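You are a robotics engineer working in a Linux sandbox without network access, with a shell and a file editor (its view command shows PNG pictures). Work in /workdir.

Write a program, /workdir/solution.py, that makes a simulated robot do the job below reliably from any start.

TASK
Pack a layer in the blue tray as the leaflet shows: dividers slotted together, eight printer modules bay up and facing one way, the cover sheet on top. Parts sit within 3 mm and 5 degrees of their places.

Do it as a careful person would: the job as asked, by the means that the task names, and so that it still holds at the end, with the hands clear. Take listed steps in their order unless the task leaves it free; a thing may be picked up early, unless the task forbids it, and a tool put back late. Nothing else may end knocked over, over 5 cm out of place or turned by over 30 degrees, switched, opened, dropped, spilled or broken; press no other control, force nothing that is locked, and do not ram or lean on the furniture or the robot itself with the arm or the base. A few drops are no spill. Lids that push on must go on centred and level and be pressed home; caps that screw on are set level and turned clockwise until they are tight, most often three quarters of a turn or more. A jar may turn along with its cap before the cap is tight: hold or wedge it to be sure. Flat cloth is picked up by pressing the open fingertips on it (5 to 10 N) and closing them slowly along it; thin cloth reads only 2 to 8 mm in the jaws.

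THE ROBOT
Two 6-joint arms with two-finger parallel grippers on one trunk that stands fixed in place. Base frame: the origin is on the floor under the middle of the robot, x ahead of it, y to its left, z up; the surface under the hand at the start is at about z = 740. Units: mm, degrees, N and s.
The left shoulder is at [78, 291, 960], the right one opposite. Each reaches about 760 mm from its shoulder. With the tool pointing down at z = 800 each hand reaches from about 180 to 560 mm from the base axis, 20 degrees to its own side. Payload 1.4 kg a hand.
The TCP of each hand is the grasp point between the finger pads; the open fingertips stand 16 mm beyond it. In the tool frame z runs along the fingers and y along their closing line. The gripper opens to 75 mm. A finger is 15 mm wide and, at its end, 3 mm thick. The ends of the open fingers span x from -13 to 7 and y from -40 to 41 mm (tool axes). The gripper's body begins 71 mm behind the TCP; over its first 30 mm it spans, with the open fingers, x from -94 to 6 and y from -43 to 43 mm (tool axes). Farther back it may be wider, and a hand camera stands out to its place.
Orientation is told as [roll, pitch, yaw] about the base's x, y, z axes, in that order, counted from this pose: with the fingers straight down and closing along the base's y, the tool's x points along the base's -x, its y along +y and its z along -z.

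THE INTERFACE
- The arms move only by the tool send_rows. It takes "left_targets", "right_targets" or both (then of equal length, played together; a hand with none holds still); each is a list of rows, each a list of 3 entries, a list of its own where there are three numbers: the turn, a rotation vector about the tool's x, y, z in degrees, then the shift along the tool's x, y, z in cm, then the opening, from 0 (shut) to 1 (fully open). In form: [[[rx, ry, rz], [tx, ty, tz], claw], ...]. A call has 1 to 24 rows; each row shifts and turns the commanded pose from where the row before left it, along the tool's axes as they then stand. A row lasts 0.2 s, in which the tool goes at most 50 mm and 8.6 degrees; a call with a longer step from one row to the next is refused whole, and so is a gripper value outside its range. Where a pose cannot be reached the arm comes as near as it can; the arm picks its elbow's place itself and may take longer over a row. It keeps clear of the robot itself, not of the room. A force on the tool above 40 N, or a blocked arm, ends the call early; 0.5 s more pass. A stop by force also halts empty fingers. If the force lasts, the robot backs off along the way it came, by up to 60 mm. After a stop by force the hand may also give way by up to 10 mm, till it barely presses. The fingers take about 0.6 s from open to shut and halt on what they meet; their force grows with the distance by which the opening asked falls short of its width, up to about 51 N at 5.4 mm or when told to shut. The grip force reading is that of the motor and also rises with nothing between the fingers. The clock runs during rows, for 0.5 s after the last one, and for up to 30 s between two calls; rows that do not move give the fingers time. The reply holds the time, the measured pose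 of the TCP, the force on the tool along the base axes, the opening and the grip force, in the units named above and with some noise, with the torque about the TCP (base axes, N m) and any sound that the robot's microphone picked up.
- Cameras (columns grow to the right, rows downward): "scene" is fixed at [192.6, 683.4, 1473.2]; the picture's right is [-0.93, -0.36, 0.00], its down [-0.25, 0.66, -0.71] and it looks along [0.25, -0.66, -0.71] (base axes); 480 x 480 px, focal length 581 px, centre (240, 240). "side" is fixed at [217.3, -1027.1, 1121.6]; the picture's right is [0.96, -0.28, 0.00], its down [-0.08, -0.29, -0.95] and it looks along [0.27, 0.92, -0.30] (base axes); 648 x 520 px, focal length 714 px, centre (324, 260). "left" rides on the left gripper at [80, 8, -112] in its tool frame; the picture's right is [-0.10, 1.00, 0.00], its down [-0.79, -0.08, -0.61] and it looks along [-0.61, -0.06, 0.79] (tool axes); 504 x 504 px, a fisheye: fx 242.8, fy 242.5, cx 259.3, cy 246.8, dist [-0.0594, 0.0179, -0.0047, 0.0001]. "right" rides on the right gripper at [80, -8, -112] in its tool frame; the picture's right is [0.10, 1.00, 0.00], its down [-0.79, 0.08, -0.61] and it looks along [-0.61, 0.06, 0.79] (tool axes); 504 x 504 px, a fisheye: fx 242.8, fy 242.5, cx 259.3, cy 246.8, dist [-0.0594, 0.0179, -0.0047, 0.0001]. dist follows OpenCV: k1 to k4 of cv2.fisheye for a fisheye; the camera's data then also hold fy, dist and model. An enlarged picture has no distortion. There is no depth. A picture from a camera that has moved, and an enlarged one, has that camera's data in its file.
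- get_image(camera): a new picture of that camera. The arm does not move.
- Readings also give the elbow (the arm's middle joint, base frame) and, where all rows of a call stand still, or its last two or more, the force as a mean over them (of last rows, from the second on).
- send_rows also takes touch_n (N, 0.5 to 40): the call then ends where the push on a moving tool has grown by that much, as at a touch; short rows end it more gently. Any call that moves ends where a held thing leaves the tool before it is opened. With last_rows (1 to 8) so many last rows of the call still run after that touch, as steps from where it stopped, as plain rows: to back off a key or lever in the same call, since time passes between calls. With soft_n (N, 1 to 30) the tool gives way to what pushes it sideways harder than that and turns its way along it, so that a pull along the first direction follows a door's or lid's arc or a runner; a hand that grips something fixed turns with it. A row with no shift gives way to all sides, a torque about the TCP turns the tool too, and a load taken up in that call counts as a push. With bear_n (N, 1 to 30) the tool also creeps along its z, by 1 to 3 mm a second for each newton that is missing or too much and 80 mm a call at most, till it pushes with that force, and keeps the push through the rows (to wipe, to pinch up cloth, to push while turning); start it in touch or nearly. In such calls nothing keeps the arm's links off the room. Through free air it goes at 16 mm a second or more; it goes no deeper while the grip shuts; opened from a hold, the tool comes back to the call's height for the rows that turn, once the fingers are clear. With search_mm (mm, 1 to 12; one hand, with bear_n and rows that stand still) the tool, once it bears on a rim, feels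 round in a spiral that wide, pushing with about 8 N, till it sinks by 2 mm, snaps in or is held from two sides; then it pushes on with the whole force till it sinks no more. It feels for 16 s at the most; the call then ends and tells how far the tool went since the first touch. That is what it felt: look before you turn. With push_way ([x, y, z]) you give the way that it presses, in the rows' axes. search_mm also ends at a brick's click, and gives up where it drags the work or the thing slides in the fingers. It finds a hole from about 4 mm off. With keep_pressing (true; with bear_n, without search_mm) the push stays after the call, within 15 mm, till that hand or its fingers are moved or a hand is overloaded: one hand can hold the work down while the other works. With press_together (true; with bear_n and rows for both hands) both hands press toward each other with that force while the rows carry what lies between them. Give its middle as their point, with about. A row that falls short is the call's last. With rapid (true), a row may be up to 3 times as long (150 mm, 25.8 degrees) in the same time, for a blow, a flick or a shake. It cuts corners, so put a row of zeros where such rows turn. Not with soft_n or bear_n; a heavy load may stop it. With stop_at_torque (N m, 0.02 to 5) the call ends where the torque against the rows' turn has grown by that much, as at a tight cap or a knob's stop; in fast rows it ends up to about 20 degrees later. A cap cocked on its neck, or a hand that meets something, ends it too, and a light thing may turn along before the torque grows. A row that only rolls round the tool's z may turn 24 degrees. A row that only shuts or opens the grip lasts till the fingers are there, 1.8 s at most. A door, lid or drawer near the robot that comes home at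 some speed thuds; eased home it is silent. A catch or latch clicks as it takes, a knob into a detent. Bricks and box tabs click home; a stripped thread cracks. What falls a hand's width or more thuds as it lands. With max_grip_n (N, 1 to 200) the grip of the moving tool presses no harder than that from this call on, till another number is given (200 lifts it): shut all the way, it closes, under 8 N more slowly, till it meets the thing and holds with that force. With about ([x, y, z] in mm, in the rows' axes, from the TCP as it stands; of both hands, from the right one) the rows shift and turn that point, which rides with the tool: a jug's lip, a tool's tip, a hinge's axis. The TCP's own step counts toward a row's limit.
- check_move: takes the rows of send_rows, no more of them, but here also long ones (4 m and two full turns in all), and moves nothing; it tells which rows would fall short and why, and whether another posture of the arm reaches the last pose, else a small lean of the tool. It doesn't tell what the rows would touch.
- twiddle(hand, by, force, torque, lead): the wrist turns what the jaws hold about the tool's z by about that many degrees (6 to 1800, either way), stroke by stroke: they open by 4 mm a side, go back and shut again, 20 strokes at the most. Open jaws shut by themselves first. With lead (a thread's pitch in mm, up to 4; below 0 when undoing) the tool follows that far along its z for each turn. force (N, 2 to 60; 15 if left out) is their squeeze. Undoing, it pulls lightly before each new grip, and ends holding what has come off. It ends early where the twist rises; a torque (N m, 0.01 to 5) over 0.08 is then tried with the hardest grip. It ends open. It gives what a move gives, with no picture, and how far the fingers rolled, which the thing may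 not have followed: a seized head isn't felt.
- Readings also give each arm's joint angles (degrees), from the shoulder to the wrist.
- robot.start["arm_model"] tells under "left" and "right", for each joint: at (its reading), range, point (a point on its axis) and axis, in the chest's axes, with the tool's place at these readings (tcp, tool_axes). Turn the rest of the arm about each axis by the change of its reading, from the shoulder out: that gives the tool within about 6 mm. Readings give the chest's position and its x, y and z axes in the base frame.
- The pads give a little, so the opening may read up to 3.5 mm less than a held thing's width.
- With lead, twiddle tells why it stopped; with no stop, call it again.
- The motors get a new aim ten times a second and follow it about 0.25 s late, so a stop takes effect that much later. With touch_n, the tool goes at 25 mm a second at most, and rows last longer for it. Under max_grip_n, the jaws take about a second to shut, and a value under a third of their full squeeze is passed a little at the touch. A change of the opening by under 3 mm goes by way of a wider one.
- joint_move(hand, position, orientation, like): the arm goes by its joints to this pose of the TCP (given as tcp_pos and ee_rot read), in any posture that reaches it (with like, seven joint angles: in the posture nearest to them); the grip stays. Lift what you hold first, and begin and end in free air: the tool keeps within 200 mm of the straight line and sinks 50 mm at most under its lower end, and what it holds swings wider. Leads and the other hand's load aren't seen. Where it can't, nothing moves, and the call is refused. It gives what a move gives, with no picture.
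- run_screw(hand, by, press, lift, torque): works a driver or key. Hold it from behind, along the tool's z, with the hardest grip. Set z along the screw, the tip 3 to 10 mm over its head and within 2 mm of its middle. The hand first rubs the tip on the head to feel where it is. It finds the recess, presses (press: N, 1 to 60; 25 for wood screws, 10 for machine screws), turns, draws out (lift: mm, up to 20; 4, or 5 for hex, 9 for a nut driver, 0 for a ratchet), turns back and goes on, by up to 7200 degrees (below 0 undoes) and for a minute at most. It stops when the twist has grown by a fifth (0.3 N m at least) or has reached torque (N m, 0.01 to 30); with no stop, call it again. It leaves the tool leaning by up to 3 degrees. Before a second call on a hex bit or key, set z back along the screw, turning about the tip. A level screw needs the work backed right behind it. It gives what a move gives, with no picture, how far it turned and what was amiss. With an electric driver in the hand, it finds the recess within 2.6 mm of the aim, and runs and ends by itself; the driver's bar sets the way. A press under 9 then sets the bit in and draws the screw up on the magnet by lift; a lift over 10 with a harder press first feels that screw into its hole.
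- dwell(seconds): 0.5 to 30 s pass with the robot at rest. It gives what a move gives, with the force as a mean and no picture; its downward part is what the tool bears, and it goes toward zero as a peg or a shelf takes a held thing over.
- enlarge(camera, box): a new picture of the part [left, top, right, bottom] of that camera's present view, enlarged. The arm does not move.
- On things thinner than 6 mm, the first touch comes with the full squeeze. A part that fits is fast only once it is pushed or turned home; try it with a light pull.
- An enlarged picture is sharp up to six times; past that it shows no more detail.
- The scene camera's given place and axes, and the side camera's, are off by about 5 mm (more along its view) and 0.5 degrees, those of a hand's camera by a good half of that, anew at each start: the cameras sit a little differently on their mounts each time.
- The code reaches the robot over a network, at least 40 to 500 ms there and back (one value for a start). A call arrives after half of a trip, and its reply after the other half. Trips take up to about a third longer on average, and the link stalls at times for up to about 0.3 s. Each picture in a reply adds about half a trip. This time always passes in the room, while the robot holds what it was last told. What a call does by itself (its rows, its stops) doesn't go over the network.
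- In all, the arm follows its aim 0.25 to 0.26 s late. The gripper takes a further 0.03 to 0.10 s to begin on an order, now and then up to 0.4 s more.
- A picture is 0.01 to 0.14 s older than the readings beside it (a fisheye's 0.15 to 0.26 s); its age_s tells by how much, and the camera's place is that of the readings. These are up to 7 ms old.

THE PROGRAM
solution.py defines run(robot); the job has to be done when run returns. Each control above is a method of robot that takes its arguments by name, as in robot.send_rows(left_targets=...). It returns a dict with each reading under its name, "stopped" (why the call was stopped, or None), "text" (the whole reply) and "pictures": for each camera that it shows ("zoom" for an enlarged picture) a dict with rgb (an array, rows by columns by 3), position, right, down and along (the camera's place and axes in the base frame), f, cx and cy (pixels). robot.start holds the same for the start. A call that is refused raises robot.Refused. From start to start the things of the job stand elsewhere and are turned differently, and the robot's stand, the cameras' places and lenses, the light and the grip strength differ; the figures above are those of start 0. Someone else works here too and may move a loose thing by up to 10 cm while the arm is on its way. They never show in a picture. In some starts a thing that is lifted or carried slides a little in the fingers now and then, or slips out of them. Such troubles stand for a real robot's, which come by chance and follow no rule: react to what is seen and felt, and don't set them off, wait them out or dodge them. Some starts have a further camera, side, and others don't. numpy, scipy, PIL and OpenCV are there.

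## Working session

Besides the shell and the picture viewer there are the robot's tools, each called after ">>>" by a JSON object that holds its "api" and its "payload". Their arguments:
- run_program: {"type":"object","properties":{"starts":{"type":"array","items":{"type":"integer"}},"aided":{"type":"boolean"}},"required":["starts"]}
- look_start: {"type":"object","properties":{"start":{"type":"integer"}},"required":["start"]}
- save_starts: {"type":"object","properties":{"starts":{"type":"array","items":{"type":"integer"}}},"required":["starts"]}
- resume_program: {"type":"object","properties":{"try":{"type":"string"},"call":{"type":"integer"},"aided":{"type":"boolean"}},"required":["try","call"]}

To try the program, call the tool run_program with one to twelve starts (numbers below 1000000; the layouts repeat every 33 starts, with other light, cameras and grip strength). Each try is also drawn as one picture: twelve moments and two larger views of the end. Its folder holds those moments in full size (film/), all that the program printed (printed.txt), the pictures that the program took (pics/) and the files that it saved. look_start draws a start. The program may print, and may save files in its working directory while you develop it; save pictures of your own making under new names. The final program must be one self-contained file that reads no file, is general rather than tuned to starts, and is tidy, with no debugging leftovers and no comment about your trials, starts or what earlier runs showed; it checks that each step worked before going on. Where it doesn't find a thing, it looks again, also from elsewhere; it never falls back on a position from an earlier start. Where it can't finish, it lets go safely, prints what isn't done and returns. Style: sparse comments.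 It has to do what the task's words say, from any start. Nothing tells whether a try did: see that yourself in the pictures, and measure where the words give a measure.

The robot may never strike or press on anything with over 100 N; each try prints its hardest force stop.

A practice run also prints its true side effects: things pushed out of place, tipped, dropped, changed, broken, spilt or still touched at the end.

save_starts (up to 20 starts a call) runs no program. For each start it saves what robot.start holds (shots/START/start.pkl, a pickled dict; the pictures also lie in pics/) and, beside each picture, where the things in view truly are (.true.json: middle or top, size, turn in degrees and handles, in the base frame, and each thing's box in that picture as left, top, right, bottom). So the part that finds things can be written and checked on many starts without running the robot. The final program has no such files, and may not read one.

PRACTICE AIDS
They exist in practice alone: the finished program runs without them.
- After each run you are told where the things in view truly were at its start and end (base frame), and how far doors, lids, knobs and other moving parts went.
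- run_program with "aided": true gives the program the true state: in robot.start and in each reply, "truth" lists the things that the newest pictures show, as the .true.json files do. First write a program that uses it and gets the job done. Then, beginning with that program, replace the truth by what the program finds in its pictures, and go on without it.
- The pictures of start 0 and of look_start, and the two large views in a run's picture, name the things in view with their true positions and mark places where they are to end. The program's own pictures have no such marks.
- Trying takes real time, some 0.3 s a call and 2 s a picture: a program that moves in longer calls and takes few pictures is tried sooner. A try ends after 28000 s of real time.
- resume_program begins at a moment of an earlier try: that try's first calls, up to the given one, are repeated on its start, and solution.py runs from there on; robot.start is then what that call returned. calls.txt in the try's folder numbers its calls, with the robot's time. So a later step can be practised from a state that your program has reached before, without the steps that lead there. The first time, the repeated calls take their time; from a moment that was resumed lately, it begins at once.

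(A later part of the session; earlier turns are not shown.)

```bash
cd /workdir && cat dev/strips.py dev/kin.py
```

```text
from eyes import *  # dev

RIM, SEAT = 22.5, 15.0
SEATS = [frame([0, 0, SEAT])] + [frame([x, 0, SEAT], rz(90)) for x in (0, 82, -82)]
STRIP_IN_HAND = (3, 0.4, 2, 1, 1.5, 0.3)
PINCH_GAUGE = gauge(TIPS, (2.5, 1.2, 1.5, 1.5, 1.5, 0.7))


class Dividers(Scene):
    """Slots the dividers into the tray."""

    def __init__(self, robot):
        super().__init__(robot)
        self.rack = self.rack_home = None

    def find_rack(self):
        self.rack = Body(RACK, self.tray.pose @ frame([0, -165, 0]))
        strips = [Body(SHORT if i else LONG, frame([0, 45 - 30 * i, 16]), self.rack) for i in range(4)]
        self.things = [b for b in self.things if b.shape not in (RACK, LONG, SHORT)] + [self.rack] + strips
        self.look_for(self.right, self.rack, TABLE + 13, "rack")
        self.rack_home = self.rack.pose[:3, 3]
        note("rack", versus(self.rack, "rack"))  # dev

    def plan_divider(self, strip, seat, shove=(0, 0, 0), pull=(0, 0, 0)):
        """The best (merit, grip, lean in the rack) for a divider, were the rack shoved and the tray pulled so."""
        arm, best = self.right, (-99.0, None, 0)
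        spots = (0, -41, 41, -62, 62) if strip.shape is LONG else (-22,)
        for x, tilt, flip in itertools.product(spots, range(-20, 45, 5), (0, 180)):
            grip = frame(R=rz(flip)) @ pinch([x, 0, 1], 0, tilt)
            ends = [frame(pull) @ self.tray.pose @ seat @ frame(R=rz(turned)) @ grip for turned in (0, 180)]
            there = max(comfort(arm, T, lifted(T, 45)) for T in ends)
            for lean in (0, 5, -5, 9, -9, 13, -13) if there > 4 else ():
                T = frame(shove) @ strip.world @ frame(R=rx(lean)) @ grip
                room = min(there, comfort(arm, T, lifted(T, 60)))
                merit = 3 * min(room, 10) + 0.5 * min(room, 25) - 0.25 * abs(tilt - 5) - 0.08 * abs(x + 20) - abs(lean)
                if room > 4 and merit > best[0]:
                    best = merit, grip, lean
                if room >= min(there, 12):
                    break
        return best

    def slide(self, arm, shift):
        """Drags what the fingers hold over the table, aiming beyond by what the wrist gives."""
        goal, lead = frame(shift) @ arm.pose, np.zeros(3)
        for _ in range(3):
            arm.line(frame(lead) @ goal, step=4, free=False)
            left = (goal[:3, 3] - arm.pose[:3, 3]) * [1, 1, 0]
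            note("slide", shift, left)  # dev
            if np.linalg.norm(left) < 4:
                break
            lead = np.clip(lead + left, -25, 25)

    def draw_tray(self):
        """Draws the tray nearer by its wall, where the long divider's seat is beyond the arm's reach."""
        arm, strip = self.right, next(b for b in self.things if b.shape is LONG)
        way = (root("right") - self.tray.pose[:3, 3]) * [1, 1, 0]
        way /= np.linalg.norm(way)
        pull = next((d for d in range(0, 36, 5) if self.plan_divider(strip, SEATS[0], pull=d * way)[0] > 20), 36)
        note("pull", pull)  # dev
        if not pull:
            return
        grips = [frame([x, -70, 0], rz(flip)) @ pinch([0, 0, 13], 0, tilt) for x in (25, 45) for flip in (0, 180) for tilt in (0, 15)]
        grip = max(grips, key=lambda G: comfort(arm, self.tray.pose @ G, lifted(self.tray.pose @ G, 50)))
        arm.jaws(24)
        arm.travel(arm.above(self.tray.pose @ grip))
        if not self.relocate(arm, self.tray, TABLE + 22):
            raise Trouble("the tray was lost from sight")
        arm.line(lifted(self.tray.pose @ grip, 16), self.tray.pose @ grip, step=8)
        arm.jaws(0)
        before = arm.pose
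        if arm.width > 1:
            self.slide(arm, max(pull, 15) * way)
        self.tray.pose = level(arm.pose @ inv(before) @ self.tray.pose, TABLE)
        arm.follow([arm.q], free=False)
        arm.jaws(20)
        arm.line(lifted(arm.pose, 25), free=False)

    def needed_shove(self):
        """How far the rack has to go from the stand for its last divider to come within reach."""
        last = [b for b in self.things if b.on is self.rack][-1]
        allowed = 42 - np.linalg.norm(self.rack.pose[:3, 3] - self.rack_home)
        shove = 0
        while shove < allowed and self.plan_divider(last, SEATS[-1], shove=(shove, 0, 0))[0] < 22:
            shove += 6
        return np.clip(shove, 0, max(allowed, 0))

    def pick_divider(self, strip, seat):
        """Pinches a divider and draws it out of the rack."""
        arm, rack = self.right, self.rack
        arm.jaws(OPENING)
        for attempt in range(4):
            _, grip, lean = self.plan_divider(strip, seat)
            if grip is None:
                self.look_for(arm, rack, TABLE + 13, "rack")
                raise Trouble("a divider is out of reach")
            taken, before = frame(R=rx(lean)) @ grip, rack.pose
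            arm.travel(lifted(strip.world @ taken, 60))
            if not self.relocate(arm, rack, TABLE + 13):
                self.look_for(arm, rack, TABLE + 13, "rack")
            elif np.linalg.norm(untwist(inv(before) @ rack.pose)) < 10 and comfort(arm, strip.world @ taken) > 3.5:
                break
        else:
            raise Trouble("the rack does not stay in view")
        arm.jaws(22)
        arm.line(lifted(strip.world @ taken, 18))
        self.study([arm.picture()], {rack: flat(2, 0.7), strip: flat(0.7, 0.3), arm.hand: HAND_SIGMA}, FINE, "strip")
        if strip.shares[1] < 0.5:
            raise Trouble("a divider is not in its slot")
        arm.line(strip.world @ taken, step=6)
        arm.trim(strip.world @ taken, PINCH_GAUGE)
        arm.jaws(0)
        x, _, z, _, pitch, _ = untwist(inv(strip.world @ taken) @ arm.pose)
        note("gripped", arm.width, lean, untwist(inv(strip.world @ taken) @ arm.pose))  # dev
        if not 1.0 < arm.width < 6:
            raise Trouble("a divider was missed")
        arm.grasp(strip, inv(grip @ twist([x, 0, z, 0, pitch, 0])))
        shove = self.needed_shove() if strip.shape is SHORT and any(b.on is rack for b in self.things) else 0
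        if shove > 3:
            before = arm.pose
            self.slide(arm, np.array([shove, 0, 0]))
            rack.pose = frame((arm.pose - before)[:3, 3] * [1, 1, 0]) @ rack.pose
        arm.line(strip.world @ lifted(inv(strip.pose), 16), step=6, free=False)

    def both_views(self, body):
        return [self.right.picture(), self.left.picture(np.vstack([self.tray.corners, body.corners]))]

    def watch_divider(self, strip, seat, radii=FINE, tag=""):
        """The strip's lower corners, from their places on the rim above the seat, as both cameras show them."""
        views = self.both_views(strip)
        free = {self.tray: flat(3, 1), self.right.hand: HAND_SIGMA, self.left.hand: WATCHER_SIGMA, strip: STRIP_IN_HAND}
        self.study(views, free, radii, tag)
        if strip.score < 0.5:
            slides = [strip.pose @ twist([x, 0, 0, 0, pitch, 0]) for x in (0, 14, -14) for pitch in (0, 4, -4)]
            self.choose(views, strip, slides, {**free, strip: (6, 0.4, 5, 1, 4, 0.3)}, (12,) + NEAR, strip.score, 0.7, "slid")
        if min(self.tray.shares[1], strip.shares[1]) < 0.5:
            raise Trouble("the divider or the tray was lost from sight")
        note("   ends", tag, self.ends(strip, seat).ravel(), self.tray.shares, strip.shares)  # dev
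        return self.ends(strip, seat)

    def ends(self, strip, seat):
        corners = box(strip.shape.bounds[[0, -1], 0], (0,), (-11,))
        return apply(inv(self.tray.pose @ seat) @ strip.world, corners) - corners - [0, 0, RIM - SEAT + 11]

    def swing(self, strip, seat, joint=1):
        """How the strip's lower corners move, in the seat's axes, per degree of a joint."""
        motion = adjoint(inv(strip.pose)) @ self.right.response()[:, joint]
        corners = box(strip.shape.bounds[[0, -1], 0], (0,), (-11,))
        axes = (inv(self.tray.pose @ seat) @ strip.world)[:3, :3]
        return (motion[:3] + np.cross(np.radians(motion[3:]), corners)) @ axes.T

    def dip(self, strip, seat, end, depth):
        """Lowers an end between its ribs by the shoulder alone, whose path has no scatter, wagging it a little."""
        arm, wag = self.right, min(1.2 / abs(self.swing(strip, seat, 5)[end, 1]), 1.3)
        for attempt in range(2):
            height, rate = self.ends(strip, seat)[end, 2], -self.swing(strip, seat)[end, 2]
            heights = np.linspace(min(height, 1.0), -depth - 2 * attempt, 10)
            arm.follow([arm.q + [0, (height - h) / rate, 0, 0, 0, wag * s]
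                        for h, s in zip(heights, (0, 1, 1, -1, -1, 1, 1, -1, -1, 0))], free=False)
            ends = self.watch_divider(strip, seat, NEAR, "dip")[:end + 1]
            if np.abs(ends[:, 1]).max() > 2.5 or ends[0, 0] > 2.8 or ends[end, 2] > 0 > ends[0, 0] + 0.3:
                return False
            if ends[:, 2].max() < -3.2:
                return True
        return False

    def enter_near(self, strip, seat, inset):
        """Tilts the strip and dips its near end between the ribs, inset from the wall."""
        arm, half, hover = self.right, strip.shape.bounds[-1, 0], 3.0
        corner, pitch = frame([-half, 0, -11]), math.degrees(5.5 / half)
        for attempt in range(5):
            motion = self.swing(strip, seat)[0]
            slant = motion[:2] / motion[2]
            place = frame([inset - half + (hover + 1) * slant[0], hover * slant[1], RIM - SEAT + hover], ry(-pitch))
            goal = self.tray.pose @ seat @ place @ inv(corner) @ inv(strip.pose)
            scale = gauge(strip.pose @ corner @ frame(R=ry(pitch)), (0.8, 0.7, 1.6, 2.5, pitch / 6, pitch / 10), slant)
            note("   steer", inset, slant, scale @ untwist(inv(arm.pose) @ goal))  # dev
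            if attempt and np.abs(scale @ untwist(inv(arm.pose) @ goal)).max() < 1.3:
                break
            arm.trim(goal, scale)
            self.watch_divider(strip, seat, tag="steer")
        return self.dip(strip, seat, 0, 7.0)

    def enter_far(self, strip, seat):
        """Slides the near end up to the wall, brings the far end over its ribs, and dips it."""
        half = strip.shape.bounds[-1, 0]
        for attempt in range(4):
            (near, far), motion = self.ends(strip, seat), self.swing(strip, seat)
            slant = motion[1, :2] / motion[1, 2]
            gap, aside = np.array([near[0], far[1]]) - slant * far[2]
            push = gap + 1.8 if gap > (0.3 if attempt else -0.8) else 0.0
            if push == 0 and abs(aside) < 1.0 and far[2] > 0:
                break
            rise = np.clip(far[2], 2, 5) - far[2]
            tolerance = np.array([0.9, 0.5, 1.3, 2.5, 35 / half, 25 / half])
            turns = np.degrees([0, -(rise + 0.5 * (near[2] + 6)), -aside + slant[1] * rise]) / (2 * half)
            miss = np.r_[-push, -aside, rise, turns] / tolerance
            self.right.nudge(miss, gauge(strip.pose @ frame([half, 0, -11]), tolerance, slant), free=False)
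            if self.watch_divider(strip, seat, tag="align")[0, 2] > -2:
                return False
        return self.dip(strip, seat, 1, 8.0)

    def post_watcher(self, place, azimuth):
        """Brings the left camera to where it sees the tray's ends and a place in it from the side."""
        for elevation in (38, 50, 30):
            self.vantage(self.left, place[:3, 3], 380, elevation, azimuth, beside=True)
            self.left.picture()
            view = self.left.picture(self.tray.corners, 0.1)
            if self.choose([view], self.tray, [self.tray.pose], {self.tray: flat(3, 1), self.left.hand: WATCHER_SIGMA}, WIDE, 0.4):
                return
        self.look_for(self.left, self.tray, TABLE + 22, "tray")
        raise Trouble("the tray was lost from sight")

    def seat_divider(self, strip, seat):
        arm, inset = self.right, 1.1
        for attempt in range(3):
            turns = [seat @ frame(R=rz(a)) for a in (0, 180)]
            seat, before = max(turns, key=lambda S: comfort(arm, self.tray.pose @ S @ inv(strip.pose))), self.tray.pose
            arm.travel(self.tray.pose @ seat @ frame([0, 0, 36]) @ inv(strip.pose))
            if not self.relocate(arm, self.tray, TABLE + 22, least=0.2) or self.tray.shares[1] < 0.6:
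                self.look_for(arm, self.tray, TABLE + 22, "tray")
            elif np.linalg.norm(untwist(inv(before) @ self.tray.pose)) < 15:
                break
        self.post_watcher(self.tray.pose @ seat, 138 if strip.shape is LONG else 120)
        if self.swing(strip, seat)[:, 0].mean() > 0:
            seat, strip.pose = seat @ frame(R=rz(180)), strip.pose @ frame(R=rz(180))
        for attempt in range(8):
            self.watch_divider(strip, seat, NEAR, "over")
            if not self.enter_near(strip, seat, inset):
                x, y, z = self.ends(strip, seat)[0]
                inset += 0.9 if z > -1.5 and x < 1.5 else -0.7 if x > 2.5 else 0
                print(NAMES[id(strip.shape)][0] + "0", end=" ")  # dev
            elif self.enter_far(strip, seat):
                arm.line(self.tray.pose @ seat @ frame([0, 0, -2.5]) @ inv(strip.pose), step=3, free=False)
                ends = self.watch_divider(strip, seat, NEAR, "down") + [0, 0, RIM - SEAT + 11]
                print(NAMES[id(strip.shape)][0] + "2", end=" ")  # dev
                if np.abs(ends).max() < 2.5:
                    return seat
            else: print(NAMES[id(strip.shape)][0] + "1", end=" ")  # dev
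            arm.line(lifted(arm.pose, 7 - self.ends(strip, seat)[:, 2].min()), step=5, free=False)
        raise Trouble("a divider does not go in")

    def place_divider(self, index):
        arm = self.right
        if arm.held is None:
            strips = [b for b in self.things if b.on is self.rack and b.shape is (SHORT if index else LONG)]
            if not strips:
                raise Trouble("a divider is missing from the rack")
            self.pick_divider(strips[0], SEATS[index])
        strip = arm.held
        seat = self.seat_divider(strip, SEATS[index])
        arm.release(16, self.tray)
        strip.pose = seat
        arm.line(lifted(arm.pose, 30), step=8, free=False)
        note("left", in_tray("divider"))  # dev
import collections
import itertools
import math

import numpy as np
import cv2
from scipy.spatial import ConvexHull
from scipy.spatial.transform import Rotation

DOWN = np.diag([-1.0, 1.0, -1.0])


def rx(a):
    c, s = math.cos(math.radians(a)), math.sin(math.radians(a))
    return np.array([[1, 0, 0], [0, c, -s], [0, s, c]])


def ry(a):
    c, s = math.cos(math.radians(a)), math.sin(math.radians(a))
    return np.array([[c, 0, s], [0, 1, 0], [-s, 0, c]])


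def rz(a):
    c, s = math.cos(math.radians(a)), math.sin(math.radians(a))
    return np.array([[c, -s, 0], [s, c, 0], [0, 0, 1]])


def frame(p=(0, 0, 0), R=None):
    T = np.eye(4)
    T[:3, 3] = p
    if R is not None:
        T[:3, :3] = R
    return T


def inv(T):
    return frame(-T[:3, :3].T @ T[:3, 3], T[:3, :3].T)


def apply(T, pts):
    return np.asarray(pts, float) @ T[:3, :3].T + T[:3, 3]


def rotvec(R):
    axis = np.array([R[2, 1] - R[1, 2], R[0, 2] - R[2, 0], R[1, 0] - R[0, 1]]) / 2
    sine, cosine = math.sqrt(axis @ axis), (np.trace(R) - 1) / 2
    if cosine < -0.99:
        return np.degrees(Rotation.from_matrix(R).as_rotvec())
    return axis * math.degrees(math.atan2(sine, cosine) / max(sine, 1e-12))


def turn(v):
    return cv2.Rodrigues(np.radians(np.asarray(v, float)))[0]


def twist(v):
    return frame(v[:3], turn(v[3:]))


def untwist(T):
    return np.r_[T[:3, 3], rotvec(T[:3, :3])]


def adjoint(T):
    """Turns a twist (mm, degrees) in the frame T into one in T's parent."""
    R = T[:3, :3]
    return np.block([[R, np.radians(np.cross(T[:3, 3], R.T)).T], [np.zeros((3, 3)), R]])


def between(A, B, s):
    return frame(A[:3, 3] + s * (B[:3, 3] - A[:3, 3]), A[:3, :3] @ turn(s * rotvec(A[:3, :3].T @ B[:3, :3])))


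def lifted(T, dz):
    return frame([0, 0, dz]) @ T


def level(T, z):
    return frame([T[0, 3], T[1, 3], z], rz(yaw_of(T)))


def pointing(p, yaw=0.0, tilt=0.0, lean=0.0):
    """A tool frame: turned by yaw, tilted about the closing line (away from the camera), leant across it."""
    return frame(p, rz(yaw) @ ry(-tilt) @ rx(lean) @ DOWN)


def box(x, y, z):
    return np.array([(a, b, c) for a in x for b in y for c in z], float)


def ramp(x, low, high):
    return np.clip((x - low) / (high - low), 0, 1)


def wrap(a):
    return (a + 180.0) % 360.0 - 180.0


def yaw_of(T):
    return math.degrees(math.atan2(T[1, 0], T[0, 0]))


def rpy_frame(p, rpy):
    return frame(p, rz(rpy[2]) @ ry(rpy[1]) @ rx(rpy[0]) @ DOWN)


UPPER, FORE, FORE_ANGLE, WRIST = 264.0, math.hypot(245, 60), math.degrees(math.atan2(60, 245)), 74.0
TCP_FROM_WRIST = np.array([44.0, 0.0, 166.3])
Q_LOW = np.array([-110.0, -25, 14, -88, -88, -118])
Q_HIGH = np.array([110.0, 118, 175, 88, 88, 118])


def root(side):
    return np.array([60.0, 300.0 if side == "left" else -300.0, 960.0])


def chain(side, q):
    """Shoulder, elbow, wrist joint, wrist centre and tool frame for joint angles q."""
    R1 = rz(q[0])
    shoulder = root(side) + R1 @ [20.0, 0, 0]
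    elbow = shoulder + R1 @ ry(q[1]) @ [0, 0, UPPER]
    joint4 = elbow + R1 @ ry(q[1] + q[2] - 90) @ [245.0, 0, 60.0]
    R4 = R1 @ ry(q[1] + q[2] + q[3] - 180)
    wrist = joint4 + R4 @ [0, 0, -WRIST]
    R = R4 @ rx(q[4]) @ rz(q[5]) @ DOWN
    return shoulder, elbow, joint4, wrist, frame(wrist + R @ TCP_FROM_WRIST, R)


def fk(side, q):
    return chain(side, q)[4]


def ik(side, T):
    """Joint angles for a tool frame, or None beyond the arm's length; limits are not applied."""
    w = T[:3, 3] - T[:3, :3] @ TCP_FROM_WRIST - root(side)
    q1 = math.degrees(math.atan2(w[1], w[0]))
    M = rz(-q1) @ T[:3, :3] @ DOWN
    pitch = math.atan2(M[0, 2], M[2, 2])
    q5 = -math.degrees(math.asin(max(-1.0, min(1.0, M[1, 2]))))
    q6 = math.degrees(math.atan2(M[1, 0], M[1, 1]))
    r = math.hypot(w[0], w[1]) - 20.0 + WRIST * math.sin(pitch)
    h = w[2] + WRIST * math.cos(pitch)
    c = (r * r + h * h - UPPER ** 2 - FORE ** 2) / (2 * UPPER * FORE)
    if abs(c) > 1:
        return None
    bend = math.acos(c)
    q2 = math.degrees(math.atan2(r, h) - math.atan2(FORE * math.sin(bend), UPPER + FORE * c))
    q3 = math.degrees(bend) + FORE_ANGLE
    return np.array([q1, q2, q3, wrap(math.degrees(pitch) + 180 - q2 - q3), q5, q6])


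def margin(q):
    return -1.0 if q is None else float(min((q - Q_LOW).min(), (Q_HIGH - q).min()))


HAND_BALLS = np.array([(-8, 0, 21, 44), (-21, 0, -24, 71), (-28, 0, -53, 83), (-79, 0, -76, 78), (-44, 0, -170, 77),
                       (84, 0, -129, 36)], float)


def stand_gap(side, T):
    """How far a hand stays outside the zone round the robot's stand in which it would be held back."""
    x, y, z = apply(T, HAND_BALLS[:, :3]).T
    plate = np.array([x - 141, np.abs(y) - 405, z - 851, 777 - z])
    column = np.array([np.hypot(x - root(side)[0], y - root(side)[1]) - 35, z - 980])
    mast = np.array([np.hypot(x, y) - 70])
    gaps = [np.linalg.norm(np.maximum(d, 0), axis=0) + np.minimum(d.max(0), 0) for d in (plate, column, mast)]
    return float((np.min(gaps, 0) - HAND_BALLS[:, 3]).min())


def skeleton(side, q):
    shoulder, elbow, joint4, wrist, T = chain(side, q)
    links = [np.linspace(a, b, 5)[1:] for a, b in ((shoulder, elbow), (elbow, joint4))]
    return np.vstack(links + [apply(T, HAND_BALLS[:, :3])])


def apart(a, b):
    return float(np.linalg.norm(a[:, None] - b, axis=2).min())


def jacobian(side, q):
    """Tool shift (mm) and turn (degrees), base axes, per degree of each joint."""
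    shoulder, elbow, joint4, wrist, T = chain(side, q)
    R1 = rz(q[0])
    R4 = R1 @ ry(q[1] + q[2] + q[3] - 180)
    axes = np.array([[0, 0, 1.0], R1[:, 1], R1[:, 1], R1[:, 1], R4[:, 0], -T[:3, 2]])
    points = np.array([root(side), shoulder, elbow, joint4, wrist, wrist])
    return np.vstack([np.radians(np.cross(axes, T[:3, 3] - points)).T, axes.T])


def read_joints(side, reply):
    """Joint angles, refined with the finer TCP reading."""
    a = reply[side + "_joint angles"]
    s = -1.0 if side == "left" else 1.0
    q = np.array([s * a[0], a[1], a[3], a[4], -s * (a[5] - 90), -s * a[6]])
    T = fk(side, q)
    M = rpy_frame(reply[side + "_tcp_pos"], reply[side + "_ee_rot"])
    w = np.array([0.4] * 3 + [1.0] * 3)
    A = np.vstack([jacobian(side, q) * w[:, None], np.eye(6)])
    b = np.r_[np.r_[M[:3, 3] - T[:3, 3], rotvec(M[:3, :3] @ T[:3, :3].T)] * w, np.zeros(6)]
    return q + np.linalg.lstsq(A, b, rcond=None)[0]
```

```bash
cd /workdir && cat dev/dbg.py dev/cellfit.py dev/survfit.py dev/plan0.py dev/mock.py dev/layouts.py; ls runs | tail -30
```

```text
import sys;sys.path.insert(0,'/workdir/dev');sys.path.insert(0,'/workdir')
import pickle,time,glob,json
from vis import *
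from mont import mont
np.set_printoptions(precision=2,suppress=True,linewidth=170)
import shapes as _sh
SH={v:next(o for o in list(vars(_sh).values())+list(_sh.FINGERS.values()) if id(o)==k) for k,v in _sh.NAMES.items()}
def draw(view,bodies,scale=2,crop=None,gamma=0.8,only=None):
    im=cv2.resize((255*(view.rgb[...,::-1]/255)**gamma).astype(np.uint8),None,fx=scale,fy=scale,interpolation=cv2.INTER_CUBIC)
    placed=[(b.shape,inv(view.camera.world)@b.world) for b in bodies]
    for b,(s,T) in zip(bodies,placed):
        if only is not None and b not in only: continue
        p,uv,n,k,reach=outline(view,b,placed,2000)
        if not len(p): continue
        sh,ok,w=match_edges(view,uv,n,k,np.maximum(1.2*view.f[0]/reach,2))
        good=ok&(np.abs(sh)<np.maximum(1,.6*view.f[0]/reach))
        for u,g in zip(uv,good):
            cv2.circle(im,tuple(((u+.5)*scale*16-8).round().astype(int)),16,(0,255,0) if g else (0,0,255),-1,cv2.LINE_AA,4)
    if crop is not None:
        c=[int(max(0,x)*scale) for x in crop];im=im[c[1]:c[3],c[0]:c[2]]
    return im
def rundir(run):
    if '_' in run and 'start' not in run: run='%03d_start%s'%(int(run.split('_')[0]),run.split('_')[1])
    return '/workdir/runs/'+run
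def load(run,n,which='pose'):
    d=pickle.load(open(glob.glob(f'{rundir(run)}/looks/{n:03d}_*.pkl')[0],'rb'))
    B=[Body(SH.get(b['name']),b[which]) for b in d['bodies']]
    for b,r in zip(B,d['bodies']): b.on=None if r['on'] is None else B[r['on']];b.name=r['name'];b.shaded=r.get('shaded',False)
    d['all']=B;d['drawn']=[b for b,r in zip(B,d['bodies']) if r['drawn']];d['measured']=[b for b,r in zip(B,d['bodies']) if r['measured']]
    d['free']={b:r['sigma'] for b,r in zip(B,d['bodies']) if r['sigma'] is not None}
    d['views']=[View(dict(p,rgb=cv2.imdecode(p['rgb'],1)[...,::-1]),B[p['cam']],p['mat']) for p in d['pics']]
    return d
def refit(d,radii=None): fit(d['views'],d['drawn'],d['measured'],d['free'],radii or d['radii'])
def show(run,ns,cols=3,h=504,out='m.png',scale=2,crop=None,bare=False,which='pose',again=False,view=None,every=False):
    ims=[]
    for n in ns:
        d=load(run,n,'before' if again else which)
        if again: refit(d);print(n,[(b.name,b.shares) for b in d['measured']])
        for i,v in enumerate(d['views']):
            if view is not None and i!=view: continue
            im=draw(v,[] if bare else d['drawn'],scale,crop,only=None if every else d['measured'])
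            cv2.putText(im,'%d %s'%(n,d['tag']),(8,34),0,1.1,(0,255,255),2);ims.append(im)
    mont(out,ims,cols,h)
if __name__=='__main__':
    a=[x for x in sys.argv[2:] if x.isdigit()];o=dict(x.split('=') for x in sys.argv[2:] if '=' in x)
    show(sys.argv[1],[int(x) for x in a],**{k:eval(v) for k,v in o.items()})
import sys;sys.path.insert(0,'/workdir/dev')
from dbg import *
from shapes import *
from fitmod import tray_truth
CELLS=[frame([x,y,20]) for y in (35,-35) for x in (123,41,-41,-123)]
def setup(i):
    d=load(i['run'],i['n']);T=tray_truth(d['truth']);tray=[x for x in d['measured'] if x.name=='TRAY'][0];m=[x for x in d['measured'] if x.name=='MODULE'][0]
    B=[b for b in d['drawn'] if b.name!='MODULE'];tr=None
    for t in d['truth']:
        if 'printer' in t['name']:
            P=inv(T)@frame(t['centre'],rz(t['yaw']))
            if t is not None and t['centre']==i['truth']['centre']: tr=P
            elif np.all(np.abs(P[:2,3])<(170,80)): B+=[Body(MODULE,P,tray)]
    m.shaded=True;return d,tray,m,B+[m],tr
if __name__=='__main__':
    idx=pickle.load(open('dev/idx.pkl','rb'));E=[];ims=[]
    for i in idx:
        if i['tag']!='packed' or i['run'].endswith('101') or i['truth']['tilt']>3: continue
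        d,tray,m,B,tr=setup(i);k=int(np.argmin([np.linalg.norm(c[:3,3]-tr[:3,3]) for c in CELLS]))
        m.pose=CELLS[k].copy();free=dict(d['free']);free[m]=np.array([3,3,float(sys.argv[1]),float(sys.argv[2]),float(sys.argv[2]),4.])
        fit(d['views'],B,d['measured'],free,(5,3,1.8,1.2));e=untwist(inv(tr)@m.pose);E.append(np.r_[e,m.shares[:2],tray.shares[:2]])
        if m.score<.7 or np.abs(e[:2]).max()>1.8 or len(E)%25==0:
            print(i['run'],i['n'],k,E[-1],m.seen)
            if len(ims)<8: v=d['views'][1];uv=v.pixels(m.corners);ims.append(draw(v,B,2,[*uv.min(0)-20,*uv.max(0)+20],0.6,only=[m]))
    E=np.array(E);print(len(E),'\n',np.percentile(E,[5,50,95],axis=0));mont('m.png',ims,4,460)
import sys;sys.path.insert(0,'/workdir/dev')
from stripfit import *
from modules import *
import re
def cases():
  for run in ('19_101','19_107','19_99','19_112','19_102','19_120'):
    last=[];
    for l in open(rundir(run)+'/log.txt'):
        if 'STEP finding the cover' in l: break
        m=re.search(r'look (\d+) module',l)
        if m: last.append(int(m.group(1)))
        if 'candidate' in l:
            err=np.array(re.search(r'vs truth \[(.*?)\]',l).group(1).split(),float)
            yield run,last[0],float(l.split()[3]),'True' in l,np.linalg.norm(err[:2])<22
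            last=[]
if __name__=='__main__':
  ims=[]
  for run,n,merit,found,real in cases():
    if not real and merit<.85: continue
    d=load(run,n,'before');m=d['measured'][0];up=m.pose.copy();best=[]
    for g in (up,up@TIPPED):
        m.pose=g;fit(d['views'],d['drawn'],[m],{m:np.array([8,8,4,6,5,8.])},(12,)+NEAR);best.append((m.score,m.pose,m.shares,m.seen))
    s,m.pose,sh,seen=max(best,key=lambda b:b[0]);t=min((t for t in d['truth'] if 'printer' in t['name']),key=lambda t:np.linalg.norm(t['centre']-m.pose[:3,3]))
    if real and s<.75 or not real and s>.3:
        print(run,n,merit,found,real,sh,seen,m.pose[:3,3]-t['centre'],round(wrap(yaw_of(m.pose)-t['yaw'])),round(math.degrees(math.acos(m.pose[2,2]))),t['tilt'])
        if real: ims.append(draw(d['views'][0],d['drawn'],1,only=[m],gamma=.6));cv2.putText(ims[-1],'%s %d %.2f'%(run,n,s),(8,34),0,1,(0,255,255),2)
    else: print('%s%.2f'%('+' if real else '-',s),end=' ')
  mont('m.png',ims[:12],4,480)
"""Runs the planners on the true layouts, without a robot."""
import sys,time,pickle;sys.path.insert(0,'/workdir/dev')
from layouts import layout
from modules import *
import log,os
os.chdir('/tmp')
class R: pass
def scene(s,cls=Modules):
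    r=R();r.start=pickle.load(open(f'/workdir/shots/{s}/start.pkl','rb'));S=cls(r);L=layout(s)
    t=L('layer tray')[0];S.tray=Body(TRAY,facing(frame([*t['centre'][:2],TABLE],rz(t['yaw'])),[1,0]))
    t=L('long div')[0];T=facing(frame([*t['centre'][:2],TABLE],rz(t['yaw'])),[1,0])
    S.rack=Body(RACK,T@frame([0,-45,0]));S.rack_home=S.rack.pose[:3,3]
    t=L('cover sheet')[0];S.cover=Body(COVER,frame(t['centre'],rz(t['yaw'])))
    S.things=[S.tray,S.rack,S.cover]+[Body(SHORT if i else LONG, frame([0, 45 - 30 * i, 16]), S.rack) for i in range(4)]
    S.things+=[Body(MODULE,frame(t['centre'],rz(t['yaw'])@rx(-t['tilt']*(t['tilt']>15)))) for t in L('printer module') if t['centre'][1]>-300]
    S.floor[:,int((S.rack.pose[0,3]-65+50)/5):]=1
    return S
if __name__=='__main__':
  for s in map(int,sys.argv[1:]):
    t0=time.time();S=scene(s);strips=S.things[3:7]
    way=(root('right')-S.tray.pose[:3,3])*[1,1,0];way/=np.linalg.norm(way)
    pull=next((d for d in range(0,36,5) if S.plan_divider(strips[0],SEATS[0],pull=d*way)[0]>20),36)
    S.tray.pose=frame(pull*way)@S.tray.pose
    out=['pull %d'%pull]
    for i,b in enumerate(strips):
        m,g,lean=S.plan_divider(b,SEATS[i]);out.append('%.0f/%d'%(m,lean));b.pose,b.on=SEATS[i],S.tray
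        if i in(1,2):
            sh=S.needed_shove();S.rack.pose=frame([sh,0,0])@S.rack.pose
            if sh:out.append('shove %d'%sh)
    for i in range(8):
        for k in range(4):
            try: m,p=S.plan_move(i)
            except Trouble as e: out.append('FAIL %s %s'%(e,[b.world[:2,3].round() for b in S.loose]));break
            lean=np.linalg.norm(rotvec((inv(m.grip.held)@m.grip.taken)[:3,:3]))
            out.append('%s%s%s%.0f%s'%(m.arm.side[0],'C' if p.on else 'r',{3.5:'p',15:'h',1.6:'l'}[m.grip.thickness],m.cost,'^%d'%round(lean) if lean>1 else ''))
            m.module.pose,m.module.on=p.pose,p.on
            if p.on: S.packed[i]=m.module;break
        else: out.append('LOOP')
        if i not in S.packed: break
    print(s,*out,'%.0fs'%(time.time()-t0),flush=True)
"""Kinematic stand-in for the robot with ray-cast pictures; catches coding errors only."""
import sys,pickle,os;sys.path.insert(0,'/workdir/dev');sys.path.insert(0,'/workdir')
import numpy as np,cv2,importlib
import solution as S
from layouts import layout
COL=np.array([[61,120,133],[110,140,200],[45,45,48],[200,165,120],[230,230,230],[70,70,70]],np.float32)
HOLLOW=S.Shape([(S.box((31*s,34.5*s),(-29,25),(-16,11)),2) for s in(-1,1)]+[(S.box((-31,31),(-29,-27.4),(-5,11)),2),(S.box((-31,31),(11,24.6),(-8,13.7)),2)],5)
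class Refused(Exception):pass
class Mock:
    Refused=Refused
    def __init__(s,n):
        s.start=pickle.load(open(f'/workdir/shots/{n}/start.pkl','rb'));L=layout(n);s.B=[]
        s.q={k:S.read_joints(k,s.start) for k in('left','right')};s.w={'left':75.,'right':75.};s.t=0;s.held={}
        s.T={k:S.fk(k,q) for k,q in s.q.items()}
        for name,sh,dz in(('layer tray',S.TRAY,-11),('long div',S.LONG,0),('short div',S.SHORT,0),('printer module',S.MODULE,0),('cover sheet',S.COVER,.5)):
            for t in L(name): s.B.append([sh,S.frame(np.add(t['centre'],[0,0,dz]),S.rz(t['yaw'])@S.rx(-t['tilt']))])
        t=L('long div')[0];s.B.append([S.RACK,S.facing(S.frame([*t['centre'][:2],740],S.rz(t['yaw'])),[1,0])@S.frame([0,-45,0])])
    def true(s,k):
        q=s.q[k];return S.fk(k,q+np.hstack([np.eye(6),np.diag(S.gravity_torque(k,q)),np.zeros((6,12))])@S.MODEL_MEAN)
    def reply(s):
        r=dict(stopped=None,text='',clock=s.t,pictures={})
        for k,q in s.q.items():
            T=S.fk(k,q);g=-1. if k=='left' else 1.
            r[k+'_tcp_pos']=T[:3,3];r[k+'_ee_rot']=S.Rotation.from_matrix(T[:3,:3]@S.DOWN).as_euler('xyz',degrees=True)
            r[k+'_joint angles']=[g*q[0],q[1],0,q[2],q[3],90-g*q[4],-g*q[5]];r[k+'_width']=s.w[k];r[k+'_force']=[0,0,0];r[k+'_grasp_force']=0
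        return r
    def joint_move(s,hand,position,orientation):
        s.T[hand]=S.rpy_frame(position,orientation);return s.reply()
    def send_rows(s,**a):
        for k in('left','right'):
            for r,t,c in a.get(k+'_targets',[]):
                s.T[k]=s.T[k]@S.frame(np.array(t)*10,S.turn(r));aim=S.ik(k,s.T[k]);s.t+=.2
                if aim is None: print('mock: aim out of reach');continue
                s.q[k]=np.clip(s.q[k],aim-S.FRICTION,aim+S.FRICTION);H=s.true(k)
                if k in s.held:
                    b,G,w=s.held[k];b[1]=H@G
                    if c*75>w: del s.held[k]
                if k not in s.held:
                    w0,s.w[k]=s.w[k],c*75
                    if c*75<w0:
                        ys=np.arange(-w0/2,w0/2,.25);P=S.apply(H,[(x,y,z) for y in ys for x in(-4,4) for z in(11,12.5)])
                        for b in s.B:
                            i=((HOLLOW if b[0] is S.MODULE else b[0]).distance(S.apply(S.inv(b[1]),P))<0).reshape(-1,4).any(1)
                            if i.any() and np.ptp(ys[i])+.25>c*75:
                                s.w[k]=np.ptp(ys[i])+.25;s.held[k]=(b,S.frame([0,-(ys[i].max()+ys[i].min())/2,0])@S.inv(H)@b[1],s.w[k]);break
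        s.t+=.6;return s.reply()
    def render(s,k,pic):
        v=S.View(dict(pic,rgb=np.zeros((504,504,3))),None);g=np.stack(np.meshgrid(np.arange(504),np.arange(504)),-1).reshape(-1,2)
        C=S.inv(s.true(k)@S.MOUNTS[k]);P=[(sh,C@T) for sh,T in s.B]+[(S.FINGERS[i],C@s.true(j)@S.frame([0,i*s.w[j]/2,0])) for i in(-1,1) for j in s.q]
        m=S.cast_all(P,v.rays(g))[1];pic['rgb']=cv2.GaussianBlur(COL[m].reshape(504,504,3),(0,0),.8).astype(np.uint8);return pic
    def get_image(s,camera):
        r=s.reply();r['pictures'][camera]=s.render(camera,dict(s.start['pictures'][camera]));return r
    def enlarge(s,camera,box):
        p=s.start['pictures'][camera];v=S.View(p,None);d=v.rays(np.array([[box[0],(box[1]+box[3])/2],[box[2],(box[1]+box[3])/2]]));x=d[:,:2]/d[:,2:]
        f=504/(x[1,0]-x[0,0]);r=s.reply();r['pictures']['zoom']=s.render(camera,dict(f=f,cx=-x[0,0]*f,cy=252-x[:,1].mean()*f));return r
if __name__=='__main__':
    d='/workdir/runs/mock_start'+sys.argv[1];os.system(f'rm -rf {d};mkdir -p {d}');os.chdir(d);m=Mock(int(sys.argv[1]))
    def skip(job,i):
        if 5<=i<=8:
            b=[b for b in job.things if b.on is job.rack][0];t=min((t for t in m.B if t[0] is b.shape),key=lambda t:np.linalg.norm(t[1][:3,3]-b.world[:3,3]))
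            b.pose,b.on=S.SEATS[i-5],job.tray;t[1]=S.facing(m.B[0][1],[1,0])@b.pose;return True
        if 9<=i<9+int(sys.argv[2]):
            b=job.loose[0];t=min((t for t in m.B if t[0] is b.shape),key=lambda t:np.linalg.norm(t[1][:3,3]-b.world[:3,3]))
            b.pose,b.on=S.CELLS[i-9],job.tray;t[1]=S.facing(m.B[0][1],[1,0])@b.pose;job.packed[i-9]=b;return True
    S.dev_skip=skip;S.run(m);print('time',m.t)
import json,glob
def layout(s):
    T={}
    for f in glob.glob(f'/workdir/shots/{s}/pics/*.true.json'):
        d=json.load(open(f))
        for t in (d if isinstance(d,list) else d.get('things',d)):
            T[(t['name'],tuple(t.get('centre',[0])))]=t
    return lambda n:[t for k,t in T.items() if n in k[0]]
011_start0
011_start1
011_start12
011_start2
011_start5
011_start8
012_start0
012_start8
013_start3
014_start0
014_start2
014_start5
014_start8
015_start8
016_start8
017_start8
018_start2
018_start21
018_start5
018_start8
019_start101
019_start102
019_start107
019_start112
019_start120
019_start99
mock_start0
mock_start13
mock_start2
mock_start5
```

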